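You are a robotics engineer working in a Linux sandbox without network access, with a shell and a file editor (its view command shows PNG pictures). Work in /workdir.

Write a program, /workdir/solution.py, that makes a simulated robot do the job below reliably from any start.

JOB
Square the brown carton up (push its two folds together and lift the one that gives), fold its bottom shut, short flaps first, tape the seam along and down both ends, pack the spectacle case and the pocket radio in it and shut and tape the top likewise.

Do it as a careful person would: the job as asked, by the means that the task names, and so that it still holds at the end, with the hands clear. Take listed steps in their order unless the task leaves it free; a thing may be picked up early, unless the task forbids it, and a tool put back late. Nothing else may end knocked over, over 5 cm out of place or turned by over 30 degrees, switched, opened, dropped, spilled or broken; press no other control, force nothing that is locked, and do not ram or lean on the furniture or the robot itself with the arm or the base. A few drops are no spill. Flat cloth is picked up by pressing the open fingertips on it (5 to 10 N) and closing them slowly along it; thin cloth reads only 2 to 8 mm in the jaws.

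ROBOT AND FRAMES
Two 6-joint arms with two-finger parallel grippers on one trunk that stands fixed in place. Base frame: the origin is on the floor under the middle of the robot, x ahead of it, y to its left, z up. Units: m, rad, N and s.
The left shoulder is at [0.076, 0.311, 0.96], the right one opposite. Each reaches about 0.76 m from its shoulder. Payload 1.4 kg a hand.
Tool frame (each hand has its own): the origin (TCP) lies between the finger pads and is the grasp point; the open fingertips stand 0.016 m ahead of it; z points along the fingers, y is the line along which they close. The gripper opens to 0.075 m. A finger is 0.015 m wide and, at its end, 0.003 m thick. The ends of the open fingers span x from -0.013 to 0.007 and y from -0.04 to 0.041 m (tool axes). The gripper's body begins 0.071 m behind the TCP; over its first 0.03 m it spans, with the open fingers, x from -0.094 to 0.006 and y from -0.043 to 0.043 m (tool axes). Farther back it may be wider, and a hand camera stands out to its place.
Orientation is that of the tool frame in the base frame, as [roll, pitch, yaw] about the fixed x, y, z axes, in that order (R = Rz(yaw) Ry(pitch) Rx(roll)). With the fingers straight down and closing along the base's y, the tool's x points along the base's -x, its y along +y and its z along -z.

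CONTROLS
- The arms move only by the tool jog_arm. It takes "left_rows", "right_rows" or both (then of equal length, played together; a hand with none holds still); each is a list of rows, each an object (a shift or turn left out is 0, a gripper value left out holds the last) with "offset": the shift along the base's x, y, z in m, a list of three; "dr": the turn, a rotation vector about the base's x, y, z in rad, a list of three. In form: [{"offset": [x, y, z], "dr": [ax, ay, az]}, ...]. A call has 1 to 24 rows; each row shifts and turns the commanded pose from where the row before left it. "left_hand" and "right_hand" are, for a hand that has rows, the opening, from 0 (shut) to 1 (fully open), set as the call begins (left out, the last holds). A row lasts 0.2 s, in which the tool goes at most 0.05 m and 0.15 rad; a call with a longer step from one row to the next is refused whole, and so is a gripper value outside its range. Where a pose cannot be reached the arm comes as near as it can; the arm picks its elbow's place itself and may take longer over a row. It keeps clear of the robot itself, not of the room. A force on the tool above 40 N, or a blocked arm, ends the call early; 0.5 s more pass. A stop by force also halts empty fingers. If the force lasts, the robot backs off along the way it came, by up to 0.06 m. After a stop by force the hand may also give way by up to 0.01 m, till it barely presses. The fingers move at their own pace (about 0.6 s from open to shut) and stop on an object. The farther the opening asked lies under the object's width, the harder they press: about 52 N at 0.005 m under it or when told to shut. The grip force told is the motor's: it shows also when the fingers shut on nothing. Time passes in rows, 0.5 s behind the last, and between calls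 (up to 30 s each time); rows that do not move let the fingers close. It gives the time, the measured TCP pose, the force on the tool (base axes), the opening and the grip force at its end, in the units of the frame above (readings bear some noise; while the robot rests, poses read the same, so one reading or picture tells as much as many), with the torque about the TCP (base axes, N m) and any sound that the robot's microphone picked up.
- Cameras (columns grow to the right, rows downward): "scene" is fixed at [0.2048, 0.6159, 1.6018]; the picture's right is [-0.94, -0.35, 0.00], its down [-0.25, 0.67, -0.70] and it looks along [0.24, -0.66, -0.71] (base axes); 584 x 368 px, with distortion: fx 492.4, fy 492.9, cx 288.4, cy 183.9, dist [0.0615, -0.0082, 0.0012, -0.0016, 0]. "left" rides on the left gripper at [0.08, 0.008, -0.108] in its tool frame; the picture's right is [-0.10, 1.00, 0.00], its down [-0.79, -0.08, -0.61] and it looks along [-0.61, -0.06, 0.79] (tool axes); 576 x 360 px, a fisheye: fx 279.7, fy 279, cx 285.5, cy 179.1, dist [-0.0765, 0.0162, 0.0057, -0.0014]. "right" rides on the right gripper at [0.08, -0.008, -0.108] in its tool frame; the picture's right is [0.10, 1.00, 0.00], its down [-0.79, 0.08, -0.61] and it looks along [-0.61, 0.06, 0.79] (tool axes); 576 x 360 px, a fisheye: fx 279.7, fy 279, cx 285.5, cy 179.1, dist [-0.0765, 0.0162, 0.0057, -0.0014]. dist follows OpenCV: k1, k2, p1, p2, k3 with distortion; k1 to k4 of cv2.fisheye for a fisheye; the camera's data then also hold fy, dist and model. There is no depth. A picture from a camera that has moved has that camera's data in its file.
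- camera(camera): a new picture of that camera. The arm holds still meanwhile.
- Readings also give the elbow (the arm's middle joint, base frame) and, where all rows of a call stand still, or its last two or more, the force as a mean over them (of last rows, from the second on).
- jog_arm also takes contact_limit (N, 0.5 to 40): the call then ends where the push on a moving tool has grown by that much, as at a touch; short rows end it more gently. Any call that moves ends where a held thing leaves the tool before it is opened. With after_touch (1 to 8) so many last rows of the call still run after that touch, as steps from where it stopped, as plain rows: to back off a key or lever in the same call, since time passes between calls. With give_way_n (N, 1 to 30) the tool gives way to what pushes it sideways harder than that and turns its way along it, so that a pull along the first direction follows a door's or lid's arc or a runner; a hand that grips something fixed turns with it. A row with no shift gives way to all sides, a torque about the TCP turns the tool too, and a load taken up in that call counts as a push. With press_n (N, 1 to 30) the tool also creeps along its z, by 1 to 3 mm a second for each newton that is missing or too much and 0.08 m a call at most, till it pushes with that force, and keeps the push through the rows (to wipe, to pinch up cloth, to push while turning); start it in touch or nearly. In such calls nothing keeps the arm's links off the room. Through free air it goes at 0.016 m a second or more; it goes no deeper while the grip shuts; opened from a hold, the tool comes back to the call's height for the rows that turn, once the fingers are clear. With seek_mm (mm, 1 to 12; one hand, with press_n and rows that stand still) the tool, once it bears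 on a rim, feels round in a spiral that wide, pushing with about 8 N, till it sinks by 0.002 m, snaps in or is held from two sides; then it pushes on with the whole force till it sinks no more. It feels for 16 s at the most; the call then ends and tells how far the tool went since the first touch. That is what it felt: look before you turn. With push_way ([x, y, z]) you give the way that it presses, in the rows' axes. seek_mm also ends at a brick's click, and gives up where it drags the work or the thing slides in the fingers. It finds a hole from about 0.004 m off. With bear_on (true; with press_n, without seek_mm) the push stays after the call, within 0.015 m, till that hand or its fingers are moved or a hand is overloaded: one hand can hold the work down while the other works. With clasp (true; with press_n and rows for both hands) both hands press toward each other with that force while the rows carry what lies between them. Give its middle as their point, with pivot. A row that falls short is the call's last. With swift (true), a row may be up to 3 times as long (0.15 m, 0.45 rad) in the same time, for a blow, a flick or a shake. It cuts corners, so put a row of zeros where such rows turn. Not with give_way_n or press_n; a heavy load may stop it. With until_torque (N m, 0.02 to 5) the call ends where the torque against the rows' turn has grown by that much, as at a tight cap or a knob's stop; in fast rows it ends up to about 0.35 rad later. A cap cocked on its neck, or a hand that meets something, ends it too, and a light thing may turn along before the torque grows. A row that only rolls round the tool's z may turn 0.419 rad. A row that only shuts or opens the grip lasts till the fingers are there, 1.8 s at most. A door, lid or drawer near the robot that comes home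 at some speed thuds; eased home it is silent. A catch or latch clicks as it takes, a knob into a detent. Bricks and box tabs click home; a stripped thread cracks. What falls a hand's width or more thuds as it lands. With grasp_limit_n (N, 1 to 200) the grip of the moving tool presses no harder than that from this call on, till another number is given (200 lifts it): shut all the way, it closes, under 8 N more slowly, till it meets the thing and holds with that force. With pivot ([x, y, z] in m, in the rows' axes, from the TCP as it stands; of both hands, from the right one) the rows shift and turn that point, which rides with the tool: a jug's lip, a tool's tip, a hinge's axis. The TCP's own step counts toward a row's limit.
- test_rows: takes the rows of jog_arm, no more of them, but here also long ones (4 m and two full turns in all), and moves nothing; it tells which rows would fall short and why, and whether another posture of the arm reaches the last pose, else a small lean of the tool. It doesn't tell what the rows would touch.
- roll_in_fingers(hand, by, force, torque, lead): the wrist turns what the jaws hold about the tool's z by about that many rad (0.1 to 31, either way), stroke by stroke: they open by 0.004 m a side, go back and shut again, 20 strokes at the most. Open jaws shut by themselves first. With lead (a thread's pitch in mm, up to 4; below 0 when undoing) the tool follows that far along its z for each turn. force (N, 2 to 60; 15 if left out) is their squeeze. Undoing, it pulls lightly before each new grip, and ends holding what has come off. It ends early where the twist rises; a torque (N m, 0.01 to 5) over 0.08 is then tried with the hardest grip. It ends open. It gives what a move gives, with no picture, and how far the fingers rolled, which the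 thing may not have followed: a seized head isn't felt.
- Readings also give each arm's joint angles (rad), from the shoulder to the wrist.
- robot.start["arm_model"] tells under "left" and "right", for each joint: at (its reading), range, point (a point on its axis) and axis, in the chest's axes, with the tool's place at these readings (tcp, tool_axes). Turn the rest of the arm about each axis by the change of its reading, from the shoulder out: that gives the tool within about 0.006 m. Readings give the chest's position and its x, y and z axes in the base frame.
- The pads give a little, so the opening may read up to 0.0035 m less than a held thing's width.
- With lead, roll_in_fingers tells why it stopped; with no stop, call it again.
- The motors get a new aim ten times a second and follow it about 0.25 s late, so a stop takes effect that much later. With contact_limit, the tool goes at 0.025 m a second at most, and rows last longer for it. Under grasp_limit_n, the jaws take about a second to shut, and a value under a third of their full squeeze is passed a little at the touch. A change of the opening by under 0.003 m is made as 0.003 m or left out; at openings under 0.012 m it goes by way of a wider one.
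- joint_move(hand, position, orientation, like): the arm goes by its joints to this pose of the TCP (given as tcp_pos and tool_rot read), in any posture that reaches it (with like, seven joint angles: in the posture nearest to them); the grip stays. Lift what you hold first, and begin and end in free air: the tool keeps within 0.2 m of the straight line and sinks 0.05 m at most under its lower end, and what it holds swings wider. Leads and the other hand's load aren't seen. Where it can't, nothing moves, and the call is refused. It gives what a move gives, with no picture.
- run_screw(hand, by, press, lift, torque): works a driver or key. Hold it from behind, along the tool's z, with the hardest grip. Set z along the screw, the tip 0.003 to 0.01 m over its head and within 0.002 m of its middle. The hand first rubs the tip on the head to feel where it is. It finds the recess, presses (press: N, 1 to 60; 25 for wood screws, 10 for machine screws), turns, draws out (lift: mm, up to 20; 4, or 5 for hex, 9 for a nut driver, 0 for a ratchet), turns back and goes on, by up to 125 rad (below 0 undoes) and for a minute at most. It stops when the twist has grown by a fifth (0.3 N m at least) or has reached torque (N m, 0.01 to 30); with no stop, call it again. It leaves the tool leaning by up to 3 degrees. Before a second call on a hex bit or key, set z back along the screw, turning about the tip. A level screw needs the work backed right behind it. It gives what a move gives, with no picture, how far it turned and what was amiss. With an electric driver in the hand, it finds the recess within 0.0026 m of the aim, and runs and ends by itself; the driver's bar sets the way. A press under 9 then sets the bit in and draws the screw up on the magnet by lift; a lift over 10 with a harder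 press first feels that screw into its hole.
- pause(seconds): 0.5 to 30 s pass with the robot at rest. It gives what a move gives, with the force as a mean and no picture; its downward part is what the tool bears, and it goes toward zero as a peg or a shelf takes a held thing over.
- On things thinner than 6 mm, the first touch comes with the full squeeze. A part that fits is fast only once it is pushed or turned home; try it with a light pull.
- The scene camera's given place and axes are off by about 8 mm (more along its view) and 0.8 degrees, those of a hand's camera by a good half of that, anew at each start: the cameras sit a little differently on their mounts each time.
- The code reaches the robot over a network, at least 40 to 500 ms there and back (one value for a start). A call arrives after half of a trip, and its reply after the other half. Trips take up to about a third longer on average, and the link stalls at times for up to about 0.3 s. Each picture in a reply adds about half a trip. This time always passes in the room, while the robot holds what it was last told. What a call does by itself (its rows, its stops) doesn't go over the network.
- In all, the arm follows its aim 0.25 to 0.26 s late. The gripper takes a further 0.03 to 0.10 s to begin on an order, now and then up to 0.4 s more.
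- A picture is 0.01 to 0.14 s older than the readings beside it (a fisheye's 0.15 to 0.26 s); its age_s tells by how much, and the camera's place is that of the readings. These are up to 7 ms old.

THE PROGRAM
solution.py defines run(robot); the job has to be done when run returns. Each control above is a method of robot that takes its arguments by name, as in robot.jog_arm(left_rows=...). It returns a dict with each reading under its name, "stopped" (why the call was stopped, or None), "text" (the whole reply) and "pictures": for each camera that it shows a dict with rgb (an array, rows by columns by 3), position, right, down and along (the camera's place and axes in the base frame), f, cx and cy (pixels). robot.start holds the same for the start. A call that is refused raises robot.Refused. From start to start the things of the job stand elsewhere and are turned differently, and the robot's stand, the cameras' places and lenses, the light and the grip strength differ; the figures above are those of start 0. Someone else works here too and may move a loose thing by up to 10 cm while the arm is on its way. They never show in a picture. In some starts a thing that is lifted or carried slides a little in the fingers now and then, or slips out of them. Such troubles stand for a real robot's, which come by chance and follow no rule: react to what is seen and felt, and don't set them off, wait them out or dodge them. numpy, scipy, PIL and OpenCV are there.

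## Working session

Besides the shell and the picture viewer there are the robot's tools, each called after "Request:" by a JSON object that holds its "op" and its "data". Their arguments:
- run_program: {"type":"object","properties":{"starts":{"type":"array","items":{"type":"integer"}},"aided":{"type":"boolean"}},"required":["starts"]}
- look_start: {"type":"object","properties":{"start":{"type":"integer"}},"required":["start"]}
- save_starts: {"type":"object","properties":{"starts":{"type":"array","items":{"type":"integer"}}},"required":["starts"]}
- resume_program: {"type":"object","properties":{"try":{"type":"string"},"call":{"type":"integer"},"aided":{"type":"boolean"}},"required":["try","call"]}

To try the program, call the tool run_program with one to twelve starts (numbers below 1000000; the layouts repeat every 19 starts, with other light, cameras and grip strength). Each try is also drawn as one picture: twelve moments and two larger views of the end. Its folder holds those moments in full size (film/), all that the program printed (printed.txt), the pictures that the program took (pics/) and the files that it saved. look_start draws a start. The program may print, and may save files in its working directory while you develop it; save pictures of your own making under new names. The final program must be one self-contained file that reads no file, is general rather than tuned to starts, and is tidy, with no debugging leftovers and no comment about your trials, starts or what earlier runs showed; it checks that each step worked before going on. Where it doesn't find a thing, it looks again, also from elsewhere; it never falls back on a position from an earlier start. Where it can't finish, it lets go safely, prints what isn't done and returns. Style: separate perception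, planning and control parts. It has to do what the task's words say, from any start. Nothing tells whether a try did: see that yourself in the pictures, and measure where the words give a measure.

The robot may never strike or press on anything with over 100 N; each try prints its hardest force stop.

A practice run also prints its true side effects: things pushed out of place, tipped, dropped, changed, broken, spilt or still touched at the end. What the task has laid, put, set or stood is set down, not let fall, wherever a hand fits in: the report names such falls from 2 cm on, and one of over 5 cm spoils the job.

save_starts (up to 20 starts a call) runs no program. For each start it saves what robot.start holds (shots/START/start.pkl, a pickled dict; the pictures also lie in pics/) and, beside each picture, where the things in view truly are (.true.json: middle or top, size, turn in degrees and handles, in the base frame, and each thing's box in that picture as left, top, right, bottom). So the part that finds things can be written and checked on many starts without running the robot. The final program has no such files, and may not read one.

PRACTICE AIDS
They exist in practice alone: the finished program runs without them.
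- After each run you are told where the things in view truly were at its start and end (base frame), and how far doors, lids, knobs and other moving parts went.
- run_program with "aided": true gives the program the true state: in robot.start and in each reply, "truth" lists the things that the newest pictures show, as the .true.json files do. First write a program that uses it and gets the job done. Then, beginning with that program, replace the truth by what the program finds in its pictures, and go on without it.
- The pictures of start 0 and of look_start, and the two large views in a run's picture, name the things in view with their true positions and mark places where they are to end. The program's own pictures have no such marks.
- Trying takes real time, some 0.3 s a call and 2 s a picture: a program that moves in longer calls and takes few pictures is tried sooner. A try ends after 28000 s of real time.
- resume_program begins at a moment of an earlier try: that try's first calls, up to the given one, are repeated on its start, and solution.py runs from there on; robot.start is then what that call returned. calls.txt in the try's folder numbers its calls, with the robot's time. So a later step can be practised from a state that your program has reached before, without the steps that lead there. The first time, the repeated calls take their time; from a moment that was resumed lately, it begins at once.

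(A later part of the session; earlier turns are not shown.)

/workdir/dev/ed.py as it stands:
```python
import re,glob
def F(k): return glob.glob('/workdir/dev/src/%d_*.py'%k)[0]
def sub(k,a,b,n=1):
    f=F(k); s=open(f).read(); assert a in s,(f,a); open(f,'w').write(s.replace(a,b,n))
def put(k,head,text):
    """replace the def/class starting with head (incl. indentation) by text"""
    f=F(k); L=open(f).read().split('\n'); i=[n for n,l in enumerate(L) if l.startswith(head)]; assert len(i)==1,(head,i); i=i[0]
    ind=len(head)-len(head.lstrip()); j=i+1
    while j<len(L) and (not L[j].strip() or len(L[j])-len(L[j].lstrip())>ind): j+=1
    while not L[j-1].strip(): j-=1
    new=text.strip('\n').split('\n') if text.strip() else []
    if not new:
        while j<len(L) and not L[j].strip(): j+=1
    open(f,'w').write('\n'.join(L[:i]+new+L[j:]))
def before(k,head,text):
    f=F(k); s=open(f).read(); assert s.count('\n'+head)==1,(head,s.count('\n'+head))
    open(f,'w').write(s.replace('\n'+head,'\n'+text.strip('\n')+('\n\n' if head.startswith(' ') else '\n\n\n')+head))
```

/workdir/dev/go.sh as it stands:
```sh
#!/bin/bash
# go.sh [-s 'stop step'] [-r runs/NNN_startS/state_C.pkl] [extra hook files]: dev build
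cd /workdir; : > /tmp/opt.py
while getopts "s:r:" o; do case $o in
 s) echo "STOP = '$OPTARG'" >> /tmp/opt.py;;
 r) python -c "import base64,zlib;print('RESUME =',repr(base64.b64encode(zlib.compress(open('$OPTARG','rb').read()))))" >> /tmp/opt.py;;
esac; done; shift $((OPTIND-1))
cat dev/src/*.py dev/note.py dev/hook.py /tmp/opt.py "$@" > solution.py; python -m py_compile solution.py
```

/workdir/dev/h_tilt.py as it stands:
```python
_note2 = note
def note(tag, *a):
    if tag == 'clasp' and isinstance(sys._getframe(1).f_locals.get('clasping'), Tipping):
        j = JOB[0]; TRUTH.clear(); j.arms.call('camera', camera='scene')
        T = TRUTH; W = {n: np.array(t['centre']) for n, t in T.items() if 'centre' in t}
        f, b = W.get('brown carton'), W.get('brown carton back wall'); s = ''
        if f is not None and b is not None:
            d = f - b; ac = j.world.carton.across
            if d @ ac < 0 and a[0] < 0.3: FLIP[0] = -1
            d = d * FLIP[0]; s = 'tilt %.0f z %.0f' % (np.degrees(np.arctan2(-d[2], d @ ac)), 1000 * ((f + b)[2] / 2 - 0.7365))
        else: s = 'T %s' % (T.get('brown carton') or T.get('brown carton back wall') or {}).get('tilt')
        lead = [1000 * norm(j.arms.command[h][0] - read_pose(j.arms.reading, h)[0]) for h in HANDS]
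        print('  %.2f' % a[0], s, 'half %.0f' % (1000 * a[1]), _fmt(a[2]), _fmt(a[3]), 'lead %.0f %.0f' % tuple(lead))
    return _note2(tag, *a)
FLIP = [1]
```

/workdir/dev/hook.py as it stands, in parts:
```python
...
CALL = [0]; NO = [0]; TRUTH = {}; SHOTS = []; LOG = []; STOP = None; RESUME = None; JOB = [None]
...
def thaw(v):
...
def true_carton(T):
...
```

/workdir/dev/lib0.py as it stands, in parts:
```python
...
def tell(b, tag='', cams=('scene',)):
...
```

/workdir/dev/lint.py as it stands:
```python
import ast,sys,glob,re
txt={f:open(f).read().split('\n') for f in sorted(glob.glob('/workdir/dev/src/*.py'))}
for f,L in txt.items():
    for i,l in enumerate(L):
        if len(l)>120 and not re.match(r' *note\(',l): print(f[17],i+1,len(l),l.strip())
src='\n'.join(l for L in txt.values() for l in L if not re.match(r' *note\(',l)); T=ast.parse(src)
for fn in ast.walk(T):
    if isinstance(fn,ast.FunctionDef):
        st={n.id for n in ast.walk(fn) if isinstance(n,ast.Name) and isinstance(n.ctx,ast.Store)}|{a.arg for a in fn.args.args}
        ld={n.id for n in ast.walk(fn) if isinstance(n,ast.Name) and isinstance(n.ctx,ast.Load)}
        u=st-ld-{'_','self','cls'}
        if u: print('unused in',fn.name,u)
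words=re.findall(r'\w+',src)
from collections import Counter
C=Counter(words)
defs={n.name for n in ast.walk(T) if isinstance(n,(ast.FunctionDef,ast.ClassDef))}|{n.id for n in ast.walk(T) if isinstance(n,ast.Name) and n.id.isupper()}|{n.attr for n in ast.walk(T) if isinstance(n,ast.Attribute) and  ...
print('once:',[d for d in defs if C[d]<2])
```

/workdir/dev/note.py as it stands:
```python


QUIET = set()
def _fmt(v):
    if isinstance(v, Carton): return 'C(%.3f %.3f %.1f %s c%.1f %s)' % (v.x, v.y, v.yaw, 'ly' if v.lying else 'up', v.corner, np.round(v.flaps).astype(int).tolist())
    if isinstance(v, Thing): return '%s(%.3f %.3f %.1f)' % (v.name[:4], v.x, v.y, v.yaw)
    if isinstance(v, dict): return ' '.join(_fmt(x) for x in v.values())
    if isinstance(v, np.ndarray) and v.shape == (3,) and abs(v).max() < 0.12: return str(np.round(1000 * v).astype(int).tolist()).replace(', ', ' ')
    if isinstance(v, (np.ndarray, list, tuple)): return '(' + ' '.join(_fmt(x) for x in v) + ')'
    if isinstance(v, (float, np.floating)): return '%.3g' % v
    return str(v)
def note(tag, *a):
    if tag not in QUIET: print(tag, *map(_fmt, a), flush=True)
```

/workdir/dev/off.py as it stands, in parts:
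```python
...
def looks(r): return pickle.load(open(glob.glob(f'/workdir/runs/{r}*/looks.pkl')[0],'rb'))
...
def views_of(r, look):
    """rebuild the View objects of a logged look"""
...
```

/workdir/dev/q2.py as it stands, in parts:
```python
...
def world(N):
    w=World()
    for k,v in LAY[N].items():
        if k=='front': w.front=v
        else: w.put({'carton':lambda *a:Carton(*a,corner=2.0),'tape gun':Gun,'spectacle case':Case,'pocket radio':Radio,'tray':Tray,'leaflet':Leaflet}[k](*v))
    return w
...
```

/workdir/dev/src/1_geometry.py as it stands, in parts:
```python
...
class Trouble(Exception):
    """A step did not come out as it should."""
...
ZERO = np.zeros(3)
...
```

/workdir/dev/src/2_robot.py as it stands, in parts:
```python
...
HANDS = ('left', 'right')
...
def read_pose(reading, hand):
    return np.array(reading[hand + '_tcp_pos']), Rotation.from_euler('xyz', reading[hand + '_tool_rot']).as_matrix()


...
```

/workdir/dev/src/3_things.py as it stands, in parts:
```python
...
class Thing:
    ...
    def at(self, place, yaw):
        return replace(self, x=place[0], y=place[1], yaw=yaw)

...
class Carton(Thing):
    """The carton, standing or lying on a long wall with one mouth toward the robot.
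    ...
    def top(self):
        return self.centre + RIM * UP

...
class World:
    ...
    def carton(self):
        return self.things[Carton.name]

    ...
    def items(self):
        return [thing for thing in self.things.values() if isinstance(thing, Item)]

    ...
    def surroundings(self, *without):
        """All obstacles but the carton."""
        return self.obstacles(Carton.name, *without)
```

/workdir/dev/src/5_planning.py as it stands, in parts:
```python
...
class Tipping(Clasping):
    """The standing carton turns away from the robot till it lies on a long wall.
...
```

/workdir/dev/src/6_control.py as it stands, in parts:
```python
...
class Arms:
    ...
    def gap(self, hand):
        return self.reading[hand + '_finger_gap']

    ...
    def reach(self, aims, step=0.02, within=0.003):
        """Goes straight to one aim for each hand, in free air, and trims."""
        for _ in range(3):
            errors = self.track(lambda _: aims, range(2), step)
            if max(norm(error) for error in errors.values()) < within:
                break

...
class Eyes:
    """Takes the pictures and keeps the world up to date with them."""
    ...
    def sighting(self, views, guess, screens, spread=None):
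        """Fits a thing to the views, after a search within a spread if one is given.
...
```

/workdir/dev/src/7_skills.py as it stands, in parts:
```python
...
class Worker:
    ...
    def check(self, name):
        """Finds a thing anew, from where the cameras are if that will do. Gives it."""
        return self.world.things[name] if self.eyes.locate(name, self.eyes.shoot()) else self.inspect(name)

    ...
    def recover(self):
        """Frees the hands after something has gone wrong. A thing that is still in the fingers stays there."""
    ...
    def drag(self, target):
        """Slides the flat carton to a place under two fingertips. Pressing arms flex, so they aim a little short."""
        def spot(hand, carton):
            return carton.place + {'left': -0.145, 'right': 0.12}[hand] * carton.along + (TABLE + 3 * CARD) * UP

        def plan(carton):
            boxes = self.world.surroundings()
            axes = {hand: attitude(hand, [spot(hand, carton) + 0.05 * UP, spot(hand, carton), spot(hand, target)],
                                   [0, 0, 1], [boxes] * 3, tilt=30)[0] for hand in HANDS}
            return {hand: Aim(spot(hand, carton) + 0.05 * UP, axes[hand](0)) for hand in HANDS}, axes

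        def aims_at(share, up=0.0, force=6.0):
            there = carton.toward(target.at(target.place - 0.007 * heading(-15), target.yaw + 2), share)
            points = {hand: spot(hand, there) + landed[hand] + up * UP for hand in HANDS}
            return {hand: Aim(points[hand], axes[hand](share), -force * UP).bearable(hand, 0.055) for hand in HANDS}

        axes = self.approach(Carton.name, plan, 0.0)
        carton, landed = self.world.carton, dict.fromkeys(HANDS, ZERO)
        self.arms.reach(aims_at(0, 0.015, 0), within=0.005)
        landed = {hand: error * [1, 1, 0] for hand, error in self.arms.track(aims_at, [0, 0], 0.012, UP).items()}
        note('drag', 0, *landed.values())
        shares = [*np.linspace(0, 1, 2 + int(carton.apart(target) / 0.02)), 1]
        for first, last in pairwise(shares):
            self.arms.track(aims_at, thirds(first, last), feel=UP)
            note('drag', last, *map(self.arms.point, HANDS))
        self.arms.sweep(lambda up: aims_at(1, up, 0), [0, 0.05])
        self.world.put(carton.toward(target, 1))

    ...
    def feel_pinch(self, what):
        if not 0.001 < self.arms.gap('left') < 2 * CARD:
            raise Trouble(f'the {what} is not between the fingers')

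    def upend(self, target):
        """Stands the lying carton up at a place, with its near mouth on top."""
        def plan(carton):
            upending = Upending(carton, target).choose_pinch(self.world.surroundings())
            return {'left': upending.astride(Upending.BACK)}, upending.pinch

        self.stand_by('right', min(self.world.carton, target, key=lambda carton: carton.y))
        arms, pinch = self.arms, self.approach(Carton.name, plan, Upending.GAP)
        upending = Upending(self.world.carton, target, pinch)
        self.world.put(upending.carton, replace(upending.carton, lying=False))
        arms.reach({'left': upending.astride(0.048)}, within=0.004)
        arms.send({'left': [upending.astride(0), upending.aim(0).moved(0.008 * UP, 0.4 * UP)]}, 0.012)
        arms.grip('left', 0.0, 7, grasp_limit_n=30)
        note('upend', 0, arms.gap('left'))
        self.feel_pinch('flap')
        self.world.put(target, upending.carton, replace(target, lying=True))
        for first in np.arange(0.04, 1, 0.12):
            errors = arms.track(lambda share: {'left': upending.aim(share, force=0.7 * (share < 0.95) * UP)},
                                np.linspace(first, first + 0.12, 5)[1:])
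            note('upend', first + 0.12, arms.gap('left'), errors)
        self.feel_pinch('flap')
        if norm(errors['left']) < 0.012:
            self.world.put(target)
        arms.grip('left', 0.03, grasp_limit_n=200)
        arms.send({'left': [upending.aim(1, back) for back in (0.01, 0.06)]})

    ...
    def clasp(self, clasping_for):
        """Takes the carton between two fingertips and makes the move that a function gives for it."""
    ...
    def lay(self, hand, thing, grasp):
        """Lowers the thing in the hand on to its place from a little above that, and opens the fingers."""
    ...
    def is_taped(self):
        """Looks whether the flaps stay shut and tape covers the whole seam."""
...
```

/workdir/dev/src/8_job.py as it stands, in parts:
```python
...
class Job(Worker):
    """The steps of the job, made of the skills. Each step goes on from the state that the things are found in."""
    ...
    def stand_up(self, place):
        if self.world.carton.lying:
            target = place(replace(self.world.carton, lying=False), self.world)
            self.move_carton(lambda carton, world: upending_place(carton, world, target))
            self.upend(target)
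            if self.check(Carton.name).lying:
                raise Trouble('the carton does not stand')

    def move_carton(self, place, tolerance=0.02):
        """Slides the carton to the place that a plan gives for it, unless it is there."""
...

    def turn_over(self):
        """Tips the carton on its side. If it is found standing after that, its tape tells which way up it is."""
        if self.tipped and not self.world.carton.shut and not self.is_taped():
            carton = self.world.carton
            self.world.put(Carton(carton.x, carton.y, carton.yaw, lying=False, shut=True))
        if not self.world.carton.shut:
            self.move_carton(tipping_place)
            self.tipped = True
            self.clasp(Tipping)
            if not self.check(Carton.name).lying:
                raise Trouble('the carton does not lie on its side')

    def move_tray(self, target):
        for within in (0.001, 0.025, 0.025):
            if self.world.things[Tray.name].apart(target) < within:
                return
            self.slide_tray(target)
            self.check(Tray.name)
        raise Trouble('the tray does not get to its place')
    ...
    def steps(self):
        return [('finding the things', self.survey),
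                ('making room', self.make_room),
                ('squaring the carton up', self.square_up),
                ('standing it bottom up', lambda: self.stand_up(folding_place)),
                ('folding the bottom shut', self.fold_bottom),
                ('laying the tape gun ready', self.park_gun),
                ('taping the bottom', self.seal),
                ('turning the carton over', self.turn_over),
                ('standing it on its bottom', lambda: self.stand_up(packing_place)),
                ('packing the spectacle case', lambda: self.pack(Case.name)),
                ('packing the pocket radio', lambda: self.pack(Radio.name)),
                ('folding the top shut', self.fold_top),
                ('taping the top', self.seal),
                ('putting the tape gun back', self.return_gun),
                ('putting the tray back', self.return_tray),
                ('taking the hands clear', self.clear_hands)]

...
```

```bash
cd /workdir; cat dev/off.py | head -40; for f in runs/*/detail.txt; do grep -B1 "^STEP standing it on" $f | head -1 | grep -o "look ok [0-9./,]* *[0-9./,]* C([^)]*)" ; done | awk '{print $3, $(NF-5)}' | tail -60 | tr '\n' ';'
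```

```text
# offline: all src + hook helpers
import sys,glob,pickle,json,time
OFFLINE=1
for f in sorted(glob.glob('/workdir/dev/src/*.py'))+['/workdir/dev/note.py','/workdir/dev/hook.py']: exec(compile(open(f).read(),f,'exec'))
def looks(r): return pickle.load(open(glob.glob(f'/workdir/runs/{r}*/looks.pkl')[0],'rb'))
def state(r,c): return thaw(pickle.load(open(glob.glob(f'/workdir/runs/{r}*/state_{c}.pkl')[0],'rb')))
from PIL import Image
def views_of(r, look):
    """rebuild the View objects of a logged look"""
    d = glob.glob(f'/workdir/runs/{r}*/')[0]; files = sorted(glob.glob(d + 'pics/*.png'), key=lambda f: int(os.path.basename(f).split('_')[0]))
    calls = [l.split() for l in open(d + 'calls.txt') if l.strip().endswith('camera')]; calls = [int(c[0]) for c in calls]
    files = [f for f in files if int(os.path.basename(f).split('_')[0]) > 0]
    of = dict(zip(calls[::-1], files[::-1])); cal = thaw(look['cal']); out = []
    for raw in look['views']:
        f = of[raw['call']] if raw['call'] else d + 'pics/000_%s.png' % raw['name']
        assert raw['name'] in f, (f, raw['name'], raw['call'])
        pic = dict(raw['lens'], rgb=np.array(Image.open(f).convert('RGB'))); J = {h: read_joints(raw['reading'], h) for h in HANDS}
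        v = View(raw['name'], pic, J.get(raw['name']), np.vstack([ARMS[h].spheres(J[h], raw['shapes'][h]) for h in HANDS]), raw['tint']); v.raw = raw; v.file = f
        out.append(cal.correct(v))
    return out, cal
def cal_pose(cal, reading, hand):
    o, s = cal.offsets(hand); t, a = ARMS[hand].pose(read_joints(reading, hand) + o); return t + s, a
def draw(view, things, scale=2, screens=(), reach=4):
    I = cv2.resize(view.lens['rgb'][..., ::-1], None, fx=scale, fy=scale, interpolation=cv2.INTER_CUBIC)
    for th, col in zip(things, ((255, 255, 0), (255, 0, 255), (0, 255, 255))):
        B = th.parts(); m = edge_marks(B)
        for p in view.project(mark_points(B, *m[:2])):
            if abs(p).max() < 2000: cv2.circle(I, tuple(np.round(scale * (p + .5) - .5).astype(int)), 0, col)
    if things and reach:
        for p in match_outline(view, things[0], edge_marks(core_of(things[0])), list(screens), reach).pixels: cv2.circle(I, tuple(np.round(scale * (p + .5) - .5).astype(int)), 1, (0, 255, 0))
    return I
0.81/4.0,0.62/4.1 ly;0.84/3.9,0.66/3.9 ly;0.82/3.9,0.57/3.8 ly;0.80/4.1,0.62/4.0 ly;0.89/3.8,0.68/3.9 ly;0.89/3.8,0.69/3.9 ly;0.65/4.0,0.58/4.1 ly;0.83/3.9,0.70/3.9 ly;0.82/3.8,0.72/3.7 ly;0.88/3.9,0.78/3.9 ly;0.77/4.0,0.64/4.0 ly;0.89/4.0,0.60/4.1 ly;0.76/4.1,0.55/4.2 ly;0.88/3.9,0.59/3.9 ly;0.87/3.9,0.66/3.9 ly;0.81/4.1,0.55/4.1 ly;0.81/4.1,0.42/4.2 ly;0.88/4.0,0.82/4.0 ly;0.85/4.0,0.63/4.0 ly;0.83/4.1,0.51/4.2 ly;0.84/4.0,0.70/4.0 ly;0.91/3.9,0.73/4.0 ly;0.79/4.2,0.66/4.3 ly;0.84/3.9,0.67/3.9 ly;0.88/4.0,0.57/4.2 ly;0.88/4.0,0.58/4.0 ly;0.85/3.8,0.67/3.8 ly;0.92/4.1,0.72/4.1 ly;0.89/3.9,0.75/3.9 ly;0.91/4.0,0.77/4.0 ly;0.77/3.9,0.70/3.9 ly;0.89/4.0,0.64/4.1 ly;0.81/3.9,0.71/4.0 ly;0.89/4.0,0.75/4.0 ly;0.89/3.8,0.81/3.9 ly;0.86/3.9,0.74/4.0 ly;0.74/3.9,0.58/3.9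 ly;0.76/3.9,0.69/3.9 ly;0.90/4.1,0.66/4.1 ly;0.83/4.0,0.75/4.0 ly;0.92/4.0,0.58/4.0 ly;0.88/3.9,0.75/3.9 ly;0.90/4.0,0.79/3.9 ly;0.88/3.9,0.67/4.0 ly;0.85/4.0,0.84/4.0 ly;0.91/4.0,0.72/4.0 ly;0.86/3.9,0.73/4.0 ly;0.93/4.0,0.62/4.1 ly;0.89/4.2,0.74/4.3 ly;0.86/3.9,0.63/4.0 ly;0.92/3.9,0.78/4.0 ly;0.93/4.0,0.83/4.0 ly;0.94/4.0,0.81/4.1 ly;0.73/4.0,0.49/4.1 ly;0.77/4.1,0.67/4.0 ly;0.76/4.1,0.62/4.1 ly;0.75/4.1,0.61/4.1 ly;0.94/4.3,0.78/4.4 ly;0.90/3.9,0.78/3.9 ly;0.92/4.7 up;
```

```bash
cd /workdir; cat > /tmp/t.py <<'E'
exec(open('/workdir/dev/off.py').read())
class A: pass
def test(run, pick):
    for L in looks(run):
        if L['name'] != 'carton' or not pick(L): continue
        try: views, cal = views_of(run, L)
        except Exception as e: print(run, L['call'], 'no views'); continue
        w = thaw(L['world']); a = A(); a.calibration = cal; e = Eyes(a, w); o = true_carton(L['truth']); c = w.carton
        if 'c' in o: c = c.at(o['c'], c.yaw)
        hs = dict(ly=Carton(c.x, c.y, c.yaw, shut=True), upside=Carton(c.x, c.y, c.yaw, lying=False, flaps=(90,) * 4), bottom=Carton(c.x, c.y, c.yaw, lying=False, shut=True))
        print(run, L['call'], L['by'], 'z %.3f' % o.get('c', ZERO)[2], *['%s %.2f/%.2f' % (k, e.sighting(views, h, w.surroundings()).agreement, e.sighting(views, h, w.surroundings(), h.roaming).agreement) for k, h in hs.items()])
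test('135', lambda L: L['call'] < 410)
test('133', lambda L: 390 < L['call'] < 445)
test('129', lambda L: thaw(L['world']).carton.shut)
E
python /tmp/t.py
```

```text
135 365 ['check', 'turn_', 'persist'] z 0.782 ly 0.75/0.75 upside 0.87/0.87 bottom 0.85/0.85
135 371 ['check', 'persist', 'run'] z 0.782 ly 0.59/0.77 upside 0.87/0.87 bottom 0.85/0.85
135 378 ['is_taped', 'turn_over', 'turn_'] z 0.782 ly 0.85/0.85 upside 0.91/0.91 bottom 0.90/0.90
135 384 ['is_taped', 'turn_over', 'turn_'] z 0.782 ly 0.83/0.81 upside 0.93/0.93 bottom 0.90/0.90
135 390 ['approach', 'clasp', 'move_carton'] z 0.782 ly 0.71/0.72 upside 0.87/0.87 bottom 0.86/0.83
135 403 ['check', 'move_carton', 'pack'] z 0.782 ly 0.60/0.67 upside 0.83/0.83 bottom 0.76/0.76
133 402 ['check', 'turn_over', 'persist'] z 0.813 ly 0.90/0.90 upside 0.71/0.79 bottom 0.64/0.77
133 409 ['approach', 'upend', 'stand_up'] z 0.813 ly 0.93/0.93 upside 0.78/0.77 bottom 0.77/0.77
133 426 ['check', 'stand_up', '<lambda>'] z 0.782 ly 0.83/0.82 upside 0.97/0.97 bottom 0.97/0.97
133 444 ['approach', 'stand_in_carton', 'pack'] z 0.782 ly 0.68/0.68 upside 0.75/0.79 bottom 0.80/0.80
129 379 ['check', 'turn_over', 'persist'] z 0.813 ly 0.75/0.75 upside 0.63/0.66 bottom 0.49/0.59
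```

```bash
cd /workdir/dev; cat > /tmp/e.py <<'E'
from ed import *
sub(7, """        self.world.put(upending.carton, replace(upending.carton, lying=False))
        arms.reach(""", """        arms.reach(""")
sub(7, """        note('upend', 0, arms.gap('left'))
        self.feel_pinch('flap')
""", """        note('upend', 0, arms.gap('left'))
        self.world.put(replace(upending.carton, lying=False), upending.carton)
        self.feel_pinch('flap')
""")
sub(7, '''        """Stands the lying carton up at a place, with its near mouth on top."""''',
 '''        """Stands the lying carton up at a place, with its near mouth on top. Where no flap is felt, it may stand."""''')
put(8, '    def turn_over', '''
    def turn_over(self):
        """Tips the carton on its side and stands it on its bottom.

        It has the same outline either way up; so if it is found standing once it has been tipped, its tape must tell.
        """
        if self.tipped and not self.world.carton.lying:
            self.world.put(replace(self.world.carton, flaps=(90.0,) * 4, shut=False))
            if not self.is_taped():
                self.world.put(replace(self.world.carton, flaps=(0.0,) * 4, shut=True))
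        if not self.world.carton.shut:
            self.move_carton(tipping_place)
            self.tipped = True
            self.clasp(Tipping)
            if not self.check(Carton.name).lying:
                raise Trouble('the carton does not lie on its side')
        self.stand_up(packing_place)
''')
sub(8, """                ('standing it on its bottom', lambda: self.stand_up(packing_place)),
""", "")
E
PYTHONPATH=. python /tmp/e.py; cd ..; cat > dev/h_roll.py <<'E'
_turn = Job.turn_over
def turn_(self):
    if not self.tipped:
        self.tipped = True; CALL[0] = 356
        a = self.arms; a.command, a.adrift = {h: read_pose(a.reading, h) for h in HANDS}, set(HANDS)
        c = Carton(0.437, -0.115, -77, lying=False, flaps=(90,) * 4); self.world.put(Tipping(c).outcome)
        self.recover(); self.check(Carton.name)
    _turn(self)
Job.turn_over = turn_
MOST = 6; QUIET.discard('look')
E
dev/go.sh -s 'packing the pocket' -r runs/131_start1044/state_311.pkl dev/h_roll.py; grep "turning" runs/128_start1034/detail.txt
```

```text
STEP turning the carton over
#314 t=493 turning the carton over
```

Request:
{"op": "resume_program", "data": {"try": "130_start1044", "call": 356, "aided": true}}

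```text
start 1044: the program ran to its end; ended at 833 s after 90 calls; force stops 0; side effects: none; picture: runs/136_start1044/film.png
truly, at the start (base frame, m): brown carton middle [0.462, -0.156, 0.737], turned -77.0 degrees; spectacle case middle [0.451, 0.243, 0.757], turned -69.0 degrees; brown carton inside top [0.424, -0.165, 0.813], turned -77.0 degrees; pocket radio middle [0.477, 0.166, 0.77], turned 17.0 degrees; brown carton front bottom flap middle [0.381, -0.175, 0.737], turned to 0.0 degrees (shut 90.0, open 0.0); brown carton left bottom flap middle [0.377, -0.14, 0.743], turned to 0.0 degrees (shut 90.0, open 0.0); brown carton back bottom flap middle [0.413, -0.321, 0.746], turned to 0.0 degrees (shut 90.0, open 0.0); brown carton left wall middle [0.455, -0.122, 0.743], turned to 2.0 degrees (shut 90.0, open 0.0); brown carton back wall middle [0.495, -0.303, 0.746], turned to 178.0 degrees (shut 90.0, open 0.0); brown carton left top flap middle [0.533, -0.105, 0.743], turned to 0.0 degrees (shut 90.0, open 0.0); brown carton front top flap middle [0.544, -0.138, 0.737], turned to 0.0 degrees (shut 90.0, open 0.0); brown carton back top flap middle [0.577, -0.284, 0.746], turned to 0.0 degrees (shut 90.0, open 0.0); lost property tray middle [0.464, 0.205, 0.742], turned -71.0 degrees
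truly, at the end (base frame, m): brown carton middle [0.472, -0.06, 0.782], turned -54.0 degrees; spectacle case middle [0.454, -0.113, 0.76], turned -146.0 degrees; brown carton inside top [0.41, -0.105, 0.743], turned -54.0 degrees; pocket radio middle [0.478, 0.166, 0.77], turned 16.0 degrees; brown carton front top flap middle [0.472, -0.06, 0.866], turned to -0.1 degrees (shut 90.0, open 0.0); brown carton left top flap middle [0.347, -0.018, 0.862], turned to 1.2 degrees (shut 90.0, open 0.0); brown carton back top flap middle [0.352, -0.155, 0.866], turned to 0.6 degrees (shut 90.0, open 0.0); brown carton right top flap middle [0.478, -0.199, 0.862], turned to -1.5 degrees (shut 90.0, open 0.0); brown carton left wall middle [0.346, -0.017, 0.782], turned to 87.5 degrees (shut 90.0, open 0.0); brown carton back wall middle [0.351, -0.155, 0.782], turned to 92.5 degrees (shut 90.0, open 0.0); brown carton left bottom flap middle [0.37, -0.047, 0.741], turned to 90.1 degrees (shut 90.0, open 0.0); brown carton front bottom flap middle [0.441, -0.083, 0.737], turned to 90.2 degrees (shut 90.0, open 0.0); brown carton right wall middle [0.477, -0.199, 0.782], turned to 87.5 degrees (shut 90.0, open 0.0); brown carton back bottom flap middle [0.382, -0.133, 0.737], turned to 90.4 degrees (shut 90.0, open 0.0); brown carton right bottom flap middle [0.454, -0.169, 0.741], turned to 90.1 degrees (shut 90.0, open 0.0); lost property tray middle [0.465, 0.206, 0.742], turned -72.0 degrees
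truly, parts that move: brown carton front bottom flap turns from 90 (shut) to 0 (open) degrees: 0 at the start, 0 to 90.3 on the way, 90.2 at the end; brown carton left bottom flap turns from 90 (shut) to 0 (open) degrees: 0 at the start, 0 to 91.3 on the way, 90.1 at the end; brown carton back bottom flap turns from 90 (shut) to 0 (open) degrees: 0 at the start, 0 to 90.5 on the way, 90.4 at the end; brown carton left wall turns from 90 (shut) to 0 (open) degrees: 2 at the start, 2 to 87.5 on the way, 87.5 at the end; brown carton back wall turns from 90 (shut) to 0 (open) degrees: 178 at the start, 92.5 to 178 on the way, 92.5 at the end; brown carton left top flap turns from 90 (shut) to 0 (open) degrees: 0 at the start, 0 to 1.2 on the way, 1.2 at the end; brown carton front top flap turns from 90 (shut) to 0 (open) degrees: 0 at the start, -0.1 to 0 on the way, -0.1 at the end; brown carton back top flap turns from 90 (shut) to 0 (open) degrees: 0 at the start, 0 to 0.6 on the way, 0.6 at the end
#311 turning the    #365 look ok 0.75/4.5 0.75/4.5 C(0.508 -0.103 -69.8 ly c90.0 [0, 0, 1, -1]) ERR 29 1 z0.782 y-0.5 t90 c=88 b:91/96/90/90 t:1/-0/-0/1
  #373 look ok 0.81/4.9 C(0.506 -0.103 -67.6 ly c90.0 [0, 0, 1, -1]) ERR 28 0 z0.782 y1.7 t90 c=88 b:91/96/90/90 t:1/-0/-0/1
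#376 TROUBLE ['turn_', 'turn_over', 'stand_up', 'upend', 'feel_pinch']
Trouble: the flap is not between the fingers.
  #383 look ok 0.96/4.7,0.82/5.0 C(0.506 -0.104 -63.5 up c90.0 [1, 0, -1, 0]) ERR -5 -5 z0.782 y0.8 t90 c=88 b:91/96/90/90 t:1/-0/-0/1
  #389 look ok 0.88/4.7 C(0.511 -0.107 -64.9 up c90.4 [89, 90, 93, 92]) ERR -1 -9 z0.782 y-0.6 t90 c=88 b:91/96/90/90 t:1/-0/-0/1
taped xxxxxxxxxxx
  #395 look ok 0.95/4.7 C(0.513 -0.107 -65.1 up c91.8 [89, 90, 91, 88]) ERR 1 -9 z0.782 y-0.8 t90 c=88 b:91/96/90/90 t:1/-0/-0/1
taped xxxxxxxxTxx
#395 packing the    #401 look ok 0.86/4.5 C(0.509 -0.103 -65.5 up c91.8 [2, -2, -1, 0]) ERR -2 -5 z0.782 y-1.3 t90 c=88 b:91/96/90/90 t:1/-0/-0/1
  #415 look ok 0.81/4.3,0.79/4.2 C(0.404 -0.114 -55.1 up c91.8 [0, 0, 1, 1]) ERR -5 -7 z0.782 y-1.0 t90 c=88 b:-/96/90/90 t:1/-0/-0/1
  #421 look ok 0.85/5.6 spec(0.453 0.240 20.4) ERR 2 -3 z0.757 y-0.6 t0 
  #431 look ok 0.87/5.1 C(0.405 -0.112 -54.5 up c91.8 [2, 3, 1, 7]) ERR -4 -5 z0.782 y-0.4 t90 c=88 b:-/96/90/90 t:1/-0/-0/1
  #446 look ok 0.82/6.0,0.84/6.1 spec(0.456 -0.125 -57.1) ERR 2 -12 z0.760 y-1.1 t0 
#446 packing the  end #446 t=831 cpu=20
```

```bash
cd /workdir; dev/go.sh -s 'packing the spec' -r runs/128_start1034/state_314.pkl dev/h_tilt.py
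```

```text
(no output)
```

Request:
{"op": "resume_program", "data": {"try": "128_start1034", "call": 314, "aided": true}}

```text
start 1034: the program ran to its end; ended at 634 s after 104 calls; force stops 0; side effects: none; picture: runs/137_start1034/film.png
truly, at the start (base frame, m): brown carton middle [0.479, 0.015, 0.737], turned -93.0 degrees; spectacle case middle [0.58, 0.296, 0.757], turned -105.0 degrees; brown carton inside top [0.44, 0.017, 0.813], turned -93.0 degrees; pocket radio middle [0.556, 0.218, 0.77], turned -19.0 degrees; red tape gun middle [0.519, -0.489, 0.764], turned -15.0 degrees; brown carton right bottom flap middle [0.391, -0.166, 0.739], turned to -0.0 degrees (shut 90.0, open 0.0); brown carton back bottom flap middle [0.389, -0.131, 0.746], turned to 0.0 degrees (shut 90.0, open 0.0); brown carton right wall middle [0.471, -0.17, 0.739], turned to 2.0 degrees (shut 90.0, open 0.0); brown carton back wall middle [0.473, -0.135, 0.746], turned to 178.0 degrees (shut 90.0, open 0.0); brown carton back top flap middle [0.556, -0.138, 0.746], turned to 0.0 degrees (shut 90.0, open 0.0)
truly, at the end (base frame, m): brown carton middle [0.483, -0.074, 0.782], turned -55.0 degrees; spectacle case middle [0.58, 0.296, 0.757], turned -105.0 degrees; brown carton inside top [0.42, -0.118, 0.743], turned -55.0 degrees; pocket radio middle [0.556, 0.218, 0.77], turned -19.0 degrees; brown carton front top flap middle [0.483, -0.074, 0.866], turned to -0.1 degrees (shut 90.0, open 0.0); brown carton left top flap middle [0.358, -0.029, 0.862], turned to 0.0 degrees (shut 90.0, open 0.0); brown carton back top flap middle [0.362, -0.167, 0.866], turned to 0.1 degrees (shut 90.0, open 0.0); brown carton right top flap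 middle [0.487, -0.212, 0.862], turned to -0.0 degrees (shut 90.0, open 0.0); brown carton left wall middle [0.358, -0.029, 0.782], turned to 87.4 degrees (shut 90.0, open 0.0); brown carton front bottom flap middle [0.452, -0.096, 0.737], turned to 90.3 degrees (shut 90.0, open 0.0); brown carton left bottom flap middle [0.381, -0.059, 0.743], turned to 94.0 degrees (shut 90.0, open 0.0); brown carton back wall middle [0.361, -0.168, 0.782], turned to 92.6 degrees (shut 90.0, open 0.0); brown carton right wall middle [0.487, -0.212, 0.782], turned to 87.4 degrees (shut 90.0, open 0.0); brown carton back bottom flap middle [0.393, -0.146, 0.737], turned to 90.1 degrees (shut 90.0, open 0.0); brown carton right bottom flap middle [0.464, -0.182, 0.742], turned to 91.5 degrees (shut 90.0, open 0.0); red tape gun middle [0.47, -0.435, 0.764], turned 48.0 degrees
truly, parts that move: brown carton right bottom flap turns from 90 (shut) to 0 (open) degrees: -0 at the start, -0 to 155.9 on the way, 91.5 at the end; brown carton back bottom flap turns from 90 (shut) to 0 (open) degrees: 0 at the start, -8.1 to 90.2 on the way, 90.1 at the end; brown carton right wall turns from 90 (shut) to 0 (open) degrees: 2 at the start, 2 to 135 on the way, 87.4 at the end; brown carton back wall turns from 90 (shut) to 0 (open) degrees: 178 at the start, 45 to 178 on the way, 92.6 at the end; brown carton back top flap turns from 90 (shut) to 0 (open) degrees: 0 at the start, -0.9 to 0.8 on the way, 0.1 at the end; brown carton left bottom flap turns from 90 (shut) to 0 (open) degrees: 0 at the start, 0 to 160.2 on the way, 94 at the end; brown carton front bottom flap turns from 90 (shut) to 0 (open) degrees: 0 at the start, -2.5 to 90.5 on the way, 90.3 at the end; brown carton left wall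 turns from 90 (shut) to 0 (open) degrees: 2 at the start, 2 to 135 on the way, 87.4 at the end
#314 turning the    0.00 T 90 half 111 [1 -3 5] [-2 0 4] lead 59 49
  0.00 T 90 half 111 [2 -2 5] [4 -1 2] lead 56 54
  0.02 T 90 half 111 [0 0 -4] [-1 0 -6] lead 60 52
  0.04 tilt 1 z 127 half 111 [-7 4 -12] [-3 5 -2] lead 69 47
  0.06 tilt 3 z 138 half 111 [-5 4 -10] [-2 4 1] lead 75 45
  0.12 tilt 20 z 141 half 111 [0 -1 1] [0 -1 0] lead 70 47
  0.25 tilt 74 z 134 half 112 [2 0 9] [0 -1 2] lead 59 48
  0.38 tilt 88 z 135 half 112 [1 1 2] [-1 0 2] lead 55 48
  0.50 tilt 97 z 136 half 112 [2 0 1] [0 0 1] lead 49 49
  0.62 tilt 90 z 137 half 112 [1 0 0] [0 0 1] lead 43 49
  0.75 tilt 97 z 128 half 112 [1 -1 2] [0 -1 1] lead 37 50
  0.88 tilt 95 z 106 half 112 [1 0 2] [1 -1 0] lead 33 51
  1.00 tilt 90 z 77 half 112 [1 0 1] [0 0 8] lead 31 48
  1.00 tilt 90 z 77 half 112 [1 0 1] [0 0 8] lead 30 47
#418 packing the  end #418 t=633 cpu=27
```

```bash
cd /workdir; cat dev/build.sh; dev/build.sh final; python dev/lint.py; cp solution.py dev/final_5.py; wc -l solution.py; grep -n "note(" solution.py | head -3
```

```text
#!/bin/bash
# build.sh [hook files]: dev build with notes; build.sh final: strips them
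cd /workdir/dev
if [ "$1" = final ]; then cat src/*.py | grep -v '^ *note(' > ../solution.py; else cat src/*.py note.py "$@" > ../solution.py; fi
once: []
2887 solution.py
```

Request:
{"op": "run_program", "data": {"starts": [1046,1047,1048,1049,1051,1052,1054,1055,1056,1057,1058,1059]}}

```text
start 1046: the program ran to its end; ended at 1292 s after 796 calls; force stops 0; side effects: none; picture: runs/138_start1046/film.png
truly, at the start (base frame, m): brown carton middle [0.514, -0.186, 0.737], turned -93.0 degrees; spectacle case middle [0.569, 0.103, 0.757], turned -68.0 degrees; brown carton inside top [0.475, -0.184, 0.813], turned -93.0 degrees; pocket radio middle [0.597, 0.026, 0.77], turned 18.0 degrees; brown carton front bottom flap middle [0.431, -0.181, 0.737], turned to 0.0 degrees (shut 90.0, open 0.0); brown carton back bottom flap middle [0.423, -0.331, 0.746], turned to 0.0 degrees (shut 90.0, open 0.0); brown carton left bottom flap middle [0.436, -0.146, 0.743], turned to 0.0 degrees (shut 90.0, open 0.0); brown carton right bottom flap middle [0.425, -0.366, 0.739], turned to -0.0 degrees (shut 90.0, open 0.0); brown carton back wall middle [0.506, -0.335, 0.746], turned to 178.0 degrees (shut 90.0, open 0.0); brown carton left wall middle [0.516, -0.151, 0.743], turned to 2.0 degrees (shut 90.0, open 0.0); brown carton right wall middle [0.505, -0.371, 0.739], turned to 2.0 degrees (shut 90.0, open 0.0); brown carton front top flap middle [0.598, -0.19, 0.737], turned to 0.0 degrees (shut 90.0, open 0.0); brown carton back top flap middle [0.59, -0.34, 0.746], turned to 0.0 degrees (shut 90.0, open 0.0); brown carton left top flap middle [0.596, -0.155, 0.743], turned to 0.0 degrees (shut 90.0, open 0.0)
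truly, at the end (base frame, m): brown carton middle [0.514, -0.073, 0.782], turned -56.0 degrees; brown carton back top flap middle [0.417, -0.135, 0.828], turned to 90.2 degrees (shut 90.0, open 0.0); brown carton back wall middle [0.385, -0.156, 0.782], turned to 89.4 degrees (shut 90.0, open 0.0); brown carton right top flap middle [0.491, -0.176, 0.824], turned to 89.9 degrees (shut 90.0, open 0.0); brown carton left top flap middle [0.409, -0.053, 0.823], turned to 91.0 degrees (shut 90.0, open 0.0); brown carton front top flap middle [0.483, -0.094, 0.828], turned to 90.2 degrees (shut 90.0, open 0.0); brown carton right wall middle [0.511, -0.208, 0.782], turned to 90.6 degrees (shut 90.0, open 0.0); brown carton left wall middle [0.388, -0.021, 0.782], turned to 90.6 degrees (shut 90.0, open 0.0)
truly, parts that move: brown carton front bottom flap turns from 90 (shut) to 0 (open) degrees: 0 at the start, -1.6 to 90.5 on the way, 90 at the end; brown carton back bottom flap turns from 90 (shut) to 0 (open) degrees: 0 at the start, -9.2 to 90.3 on the way, 90 at the end; brown carton left bottom flap turns from 90 (shut) to 0 (open) degrees: 0 at the start, 0 to 159.2 on the way, 89.7 at the end; brown carton right bottom flap turns from 90 (shut) to 0 (open) degrees: -0 at the start, -0 to 161 on the way, 89.7 at the end; brown carton back wall turns from 90 (shut) to 0 (open) degrees: 178 at the start, 45 to 178 on the way, 89.4 at the end; brown carton left wall turns from 90 (shut) to 0 (open) degrees: 2 at the start, 2 to 135 on the way, 90.6 at the end; brown carton right wall turns from 90 (shut) to 0 (open) degrees: 2 at the start, 2 to 135 on the way, 90.6 at the end; brown carton front top flap turns from 90 (shut) to 0 (open) degrees: 0 at the start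, -9.4 to 90.2 on the way, 90.2 at the end
The carton is packed and taped.

start 1047: the program ran to its end; ended at 1217 s after 753 calls; force stops 0; side effects: none; picture: runs/138_start1047/film.png
truly, at the start (base frame, m): brown carton middle [0.555, -0.169, 0.737], turned -109.0 degrees; spectacle case middle [0.527, 0.088, 0.757], turned 18.0 degrees; brown carton inside top [0.518, -0.157, 0.813], turned -109.0 degrees; pocket radio middle [0.605, 0.111, 0.77], turned 104.0 degrees; brown carton back bottom flap middle [0.428, -0.284, 0.746], turned to 0.0 degrees (shut 90.0, open 0.0); brown carton right bottom flap middle [0.42, -0.319, 0.739], turned to -0.0 degrees (shut 90.0, open 0.0); brown carton front bottom flap middle [0.476, -0.142, 0.737], turned to 0.0 degrees (shut 90.0, open 0.0); brown carton back wall middle [0.507, -0.311, 0.746], turned to 178.0 degrees (shut 90.0, open 0.0); brown carton left bottom flap middle [0.491, -0.11, 0.743], turned to 0.0 degrees (shut 90.0, open 0.0); brown carton right wall middle [0.496, -0.345, 0.739], turned to 2.0 degrees (shut 90.0, open 0.0); brown carton left wall middle [0.567, -0.136, 0.743], turned to 2.0 degrees (shut 90.0, open 0.0); brown carton back top flap middle [0.586, -0.338, 0.746], turned to 0.0 degrees (shut 90.0, open 0.0); brown carton right top flap middle [0.571, -0.37, 0.739], turned to -0.0 degrees (shut 90.0, open 0.0); brown carton front top flap middle [0.635, -0.196, 0.737], turned to 0.0 degrees (shut 90.0, open 0.0); brown carton left top flap middle [0.642, -0.162, 0.743], turned to 0.0 degrees (shut 90.0, open 0.0)
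truly, at the end (base frame, m): brown carton middle [0.52, -0.063, 0.782], turned -60.0 degrees; brown carton back top flap middle [0.419, -0.12, 0.828], turned to 90.3 degrees (shut 90.0, open 0.0); brown carton back wall middle [0.386, -0.139, 0.782], turned to 89.7 degrees (shut 90.0, open 0.0); brown carton right top flap middle [0.49, -0.165, 0.824], turned to 90.0 degrees (shut 90.0, open 0.0); brown carton left top flap middle [0.416, -0.037, 0.818], turned to 99.3 degrees (shut 90.0, open 0.0); brown carton front top flap middle [0.487, -0.082, 0.828], turned to 90.3 degrees (shut 90.0, open 0.0); brown carton right wall middle [0.509, -0.198, 0.782], turned to 90.3 degrees (shut 90.0, open 0.0); brown carton left wall middle [0.397, -0.004, 0.782], turned to 90.3 degrees (shut 90.0, open 0.0)
truly, parts that move: brown carton back bottom flap turns from 90 (shut) to 0 (open) degrees: 0 at the start, -7.8 to 90.5 on the way, 90 at the end; brown carton right bottom flap turns from 90 (shut) to 0 (open) degrees: -0 at the start, -0 to 159 on the way, 89.7 at the end; brown carton front bottom flap turns from 90 (shut) to 0 (open) degrees: 0 at the start, -1.5 to 90.5 on the way, 90 at the end; brown carton back wall turns from 90 (shut) to 0 (open) degrees: 178 at the start, 45 to 178 on the way, 89.7 at the end; brown carton left bottom flap turns from 90 (shut) to 0 (open) degrees: 0 at the start, 0 to 160.7 on the way, 89.7 at the end; brown carton right wall turns from 90 (shut) to 0 (open) degrees: 2 at the start, 2 to 135 on the way, 90.3 at the end; brown carton left wall turns from 90 (shut) to 0 (open) degrees: 2 at the start, 2 to 135 on the way, 90.3 at the end; brown carton back top flap turns from 90 (shut) to 0 (open) degrees: 0 at the start, -0.5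 to 90.3 on the way, 90.3 at the end
The carton is packed and taped.

start 1048: the program ran to its end; ended at 1304 s after 757 calls; force stops 0; side effects: none; picture: runs/138_start1048/film.png
truly, at the start (base frame, m): brown carton middle [0.481, -0.267, 0.737], turned -79.0 degrees; spectacle case middle [0.421, 0.017, 0.757], turned -173.0 degrees; brown carton inside top [0.442, -0.275, 0.813], turned -79.0 degrees; pocket radio middle [0.339, 0.009, 0.77], turned -87.0 degrees; brown carton left bottom flap middle [0.395, -0.248, 0.743], turned to 0.0 degrees (shut 90.0, open 0.0); brown carton front bottom flap middle [0.399, -0.284, 0.737], turned to 0.0 degrees (shut 90.0, open 0.0); brown carton left wall middle [0.474, -0.233, 0.743], turned to 2.0 degrees (shut 90.0, open 0.0); brown carton back bottom flap middle [0.428, -0.43, 0.746], turned to 0.0 degrees (shut 90.0, open 0.0); brown carton back wall middle [0.51, -0.414, 0.746], turned to 178.0 degrees (shut 90.0, open 0.0); brown carton left top flap middle [0.552, -0.217, 0.743], turned to 0.0 degrees (shut 90.0, open 0.0); brown carton front top flap middle [0.563, -0.25, 0.737], turned to 0.0 degrees (shut 90.0, open 0.0); brown carton back top flap middle [0.593, -0.397, 0.746], turned to 0.0 degrees (shut 90.0, open 0.0); lost property tray middle [0.381, 0.013, 0.742], turned -175.0 degrees; carton leaflet middle [0.714, -0.231, 0.868], turned -84.0 degrees
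truly, at the end (base frame, m): brown carton middle [0.561, -0.194, 0.782], turned -70.0 degrees; brown carton back top flap middle [0.452, -0.232, 0.828], turned to 90.3 degrees (shut 90.0, open 0.0); brown carton back wall middle [0.416, -0.245, 0.782], turned to 89.7 degrees (shut 90.0, open 0.0); brown carton right top flap middle [0.514, -0.289, 0.824], turned to 89.9 degrees (shut 90.0, open 0.0); brown carton left top flap middle [0.464, -0.15, 0.819], turned to 98.4 degrees (shut 90.0, open 0.0); brown carton front top flap middle [0.525, -0.207, 0.828], turned to 90.3 degrees (shut 90.0, open 0.0); brown carton back bottom flap middle [0.452, -0.232, 0.737], turned to 90.0 degrees (shut 90.0, open 0.0); brown carton left wall middle [0.451, -0.114, 0.782], turned to 90.3 degrees (shut 90.0, open 0.0); brown carton left bottom flap middle [0.464, -0.15, 0.74], turned to 89.7 degrees (shut 90.0, open 0.0); lost property tray middle [0.383, 0.011, 0.742], turned -173.0 degrees; carton leaflet middle [0.714, -0.231, 0.868], turned -84.0 degrees
truly, parts that move: brown carton left bottom flap turns from 90 (shut) to 0 (open) degrees: 0 at the start, 0 to 156.2 on the way, 89.7 at the end; brown carton front bottom flap turns from 90 (shut) to 0 (open) degrees: 0 at the start, -1.6 to 90.4 on the way, 90 at the end; brown carton left wall turns from 90 (shut) to 0 (open) degrees: 2 at the start, 2 to 135 on the way, 90.3 at the end; brown carton back bottom flap turns from 90 (shut) to 0 (open) degrees: 0 at the start, -8.6 to 90.5 on the way, 90 at the end; brown carton back wall turns from 90 (shut) to 0 (open) degrees: 178 at the start, 45 to 178 on the way, 89.7 at the end; brown carton left top flap turns from 90 (shut) to 0 (open) degrees: 0 at the start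, 0 to 162.7 on the way, 98.4 at the end; brown carton front top flap turns from 90 (shut) to 0 (open) degrees: 0 at the start, -7.8 to 90.3 on the way, 90.3 at the end; brown carton back top flap turns from 90 (shut) to 0 (open) degrees: 0 at the start, -0.7 to 90.3 on the way, 90.3 at the end
The carton is packed and taped.

start 1049: the program ran to its end; ended at 1204 s after 739 calls; force stops 0; side effects: none; picture: runs/138_start1049/film.png
truly, at the start (base frame, m): brown carton middle [0.548, -0.174, 0.737], turned -100.0 degrees; spectacle case middle [0.584, 0.072, 0.757], turned 96.0 degrees; brown carton inside top [0.509, -0.167, 0.813], turned -100.0 degrees; pocket radio middle [0.579, 0.154, 0.77], turned -178.0 degrees; brown carton back bottom flap middle [0.439, -0.307, 0.746], turned to 0.0 degrees (shut 90.0, open 0.0); brown carton front bottom flap middle [0.466, -0.159, 0.737], turned to 0.0 degrees (shut 90.0, open 0.0); brown carton left bottom flap middle [0.476, -0.126, 0.743], turned to 0.0 degrees (shut 90.0, open 0.0); brown carton right bottom flap middle [0.436, -0.342, 0.739], turned to -0.0 degrees (shut 90.0, open 0.0); brown carton back wall middle [0.521, -0.322, 0.746], turned to 178.0 degrees (shut 90.0, open 0.0); brown carton left wall middle [0.554, -0.14, 0.743], turned to 2.0 degrees (shut 90.0, open 0.0)
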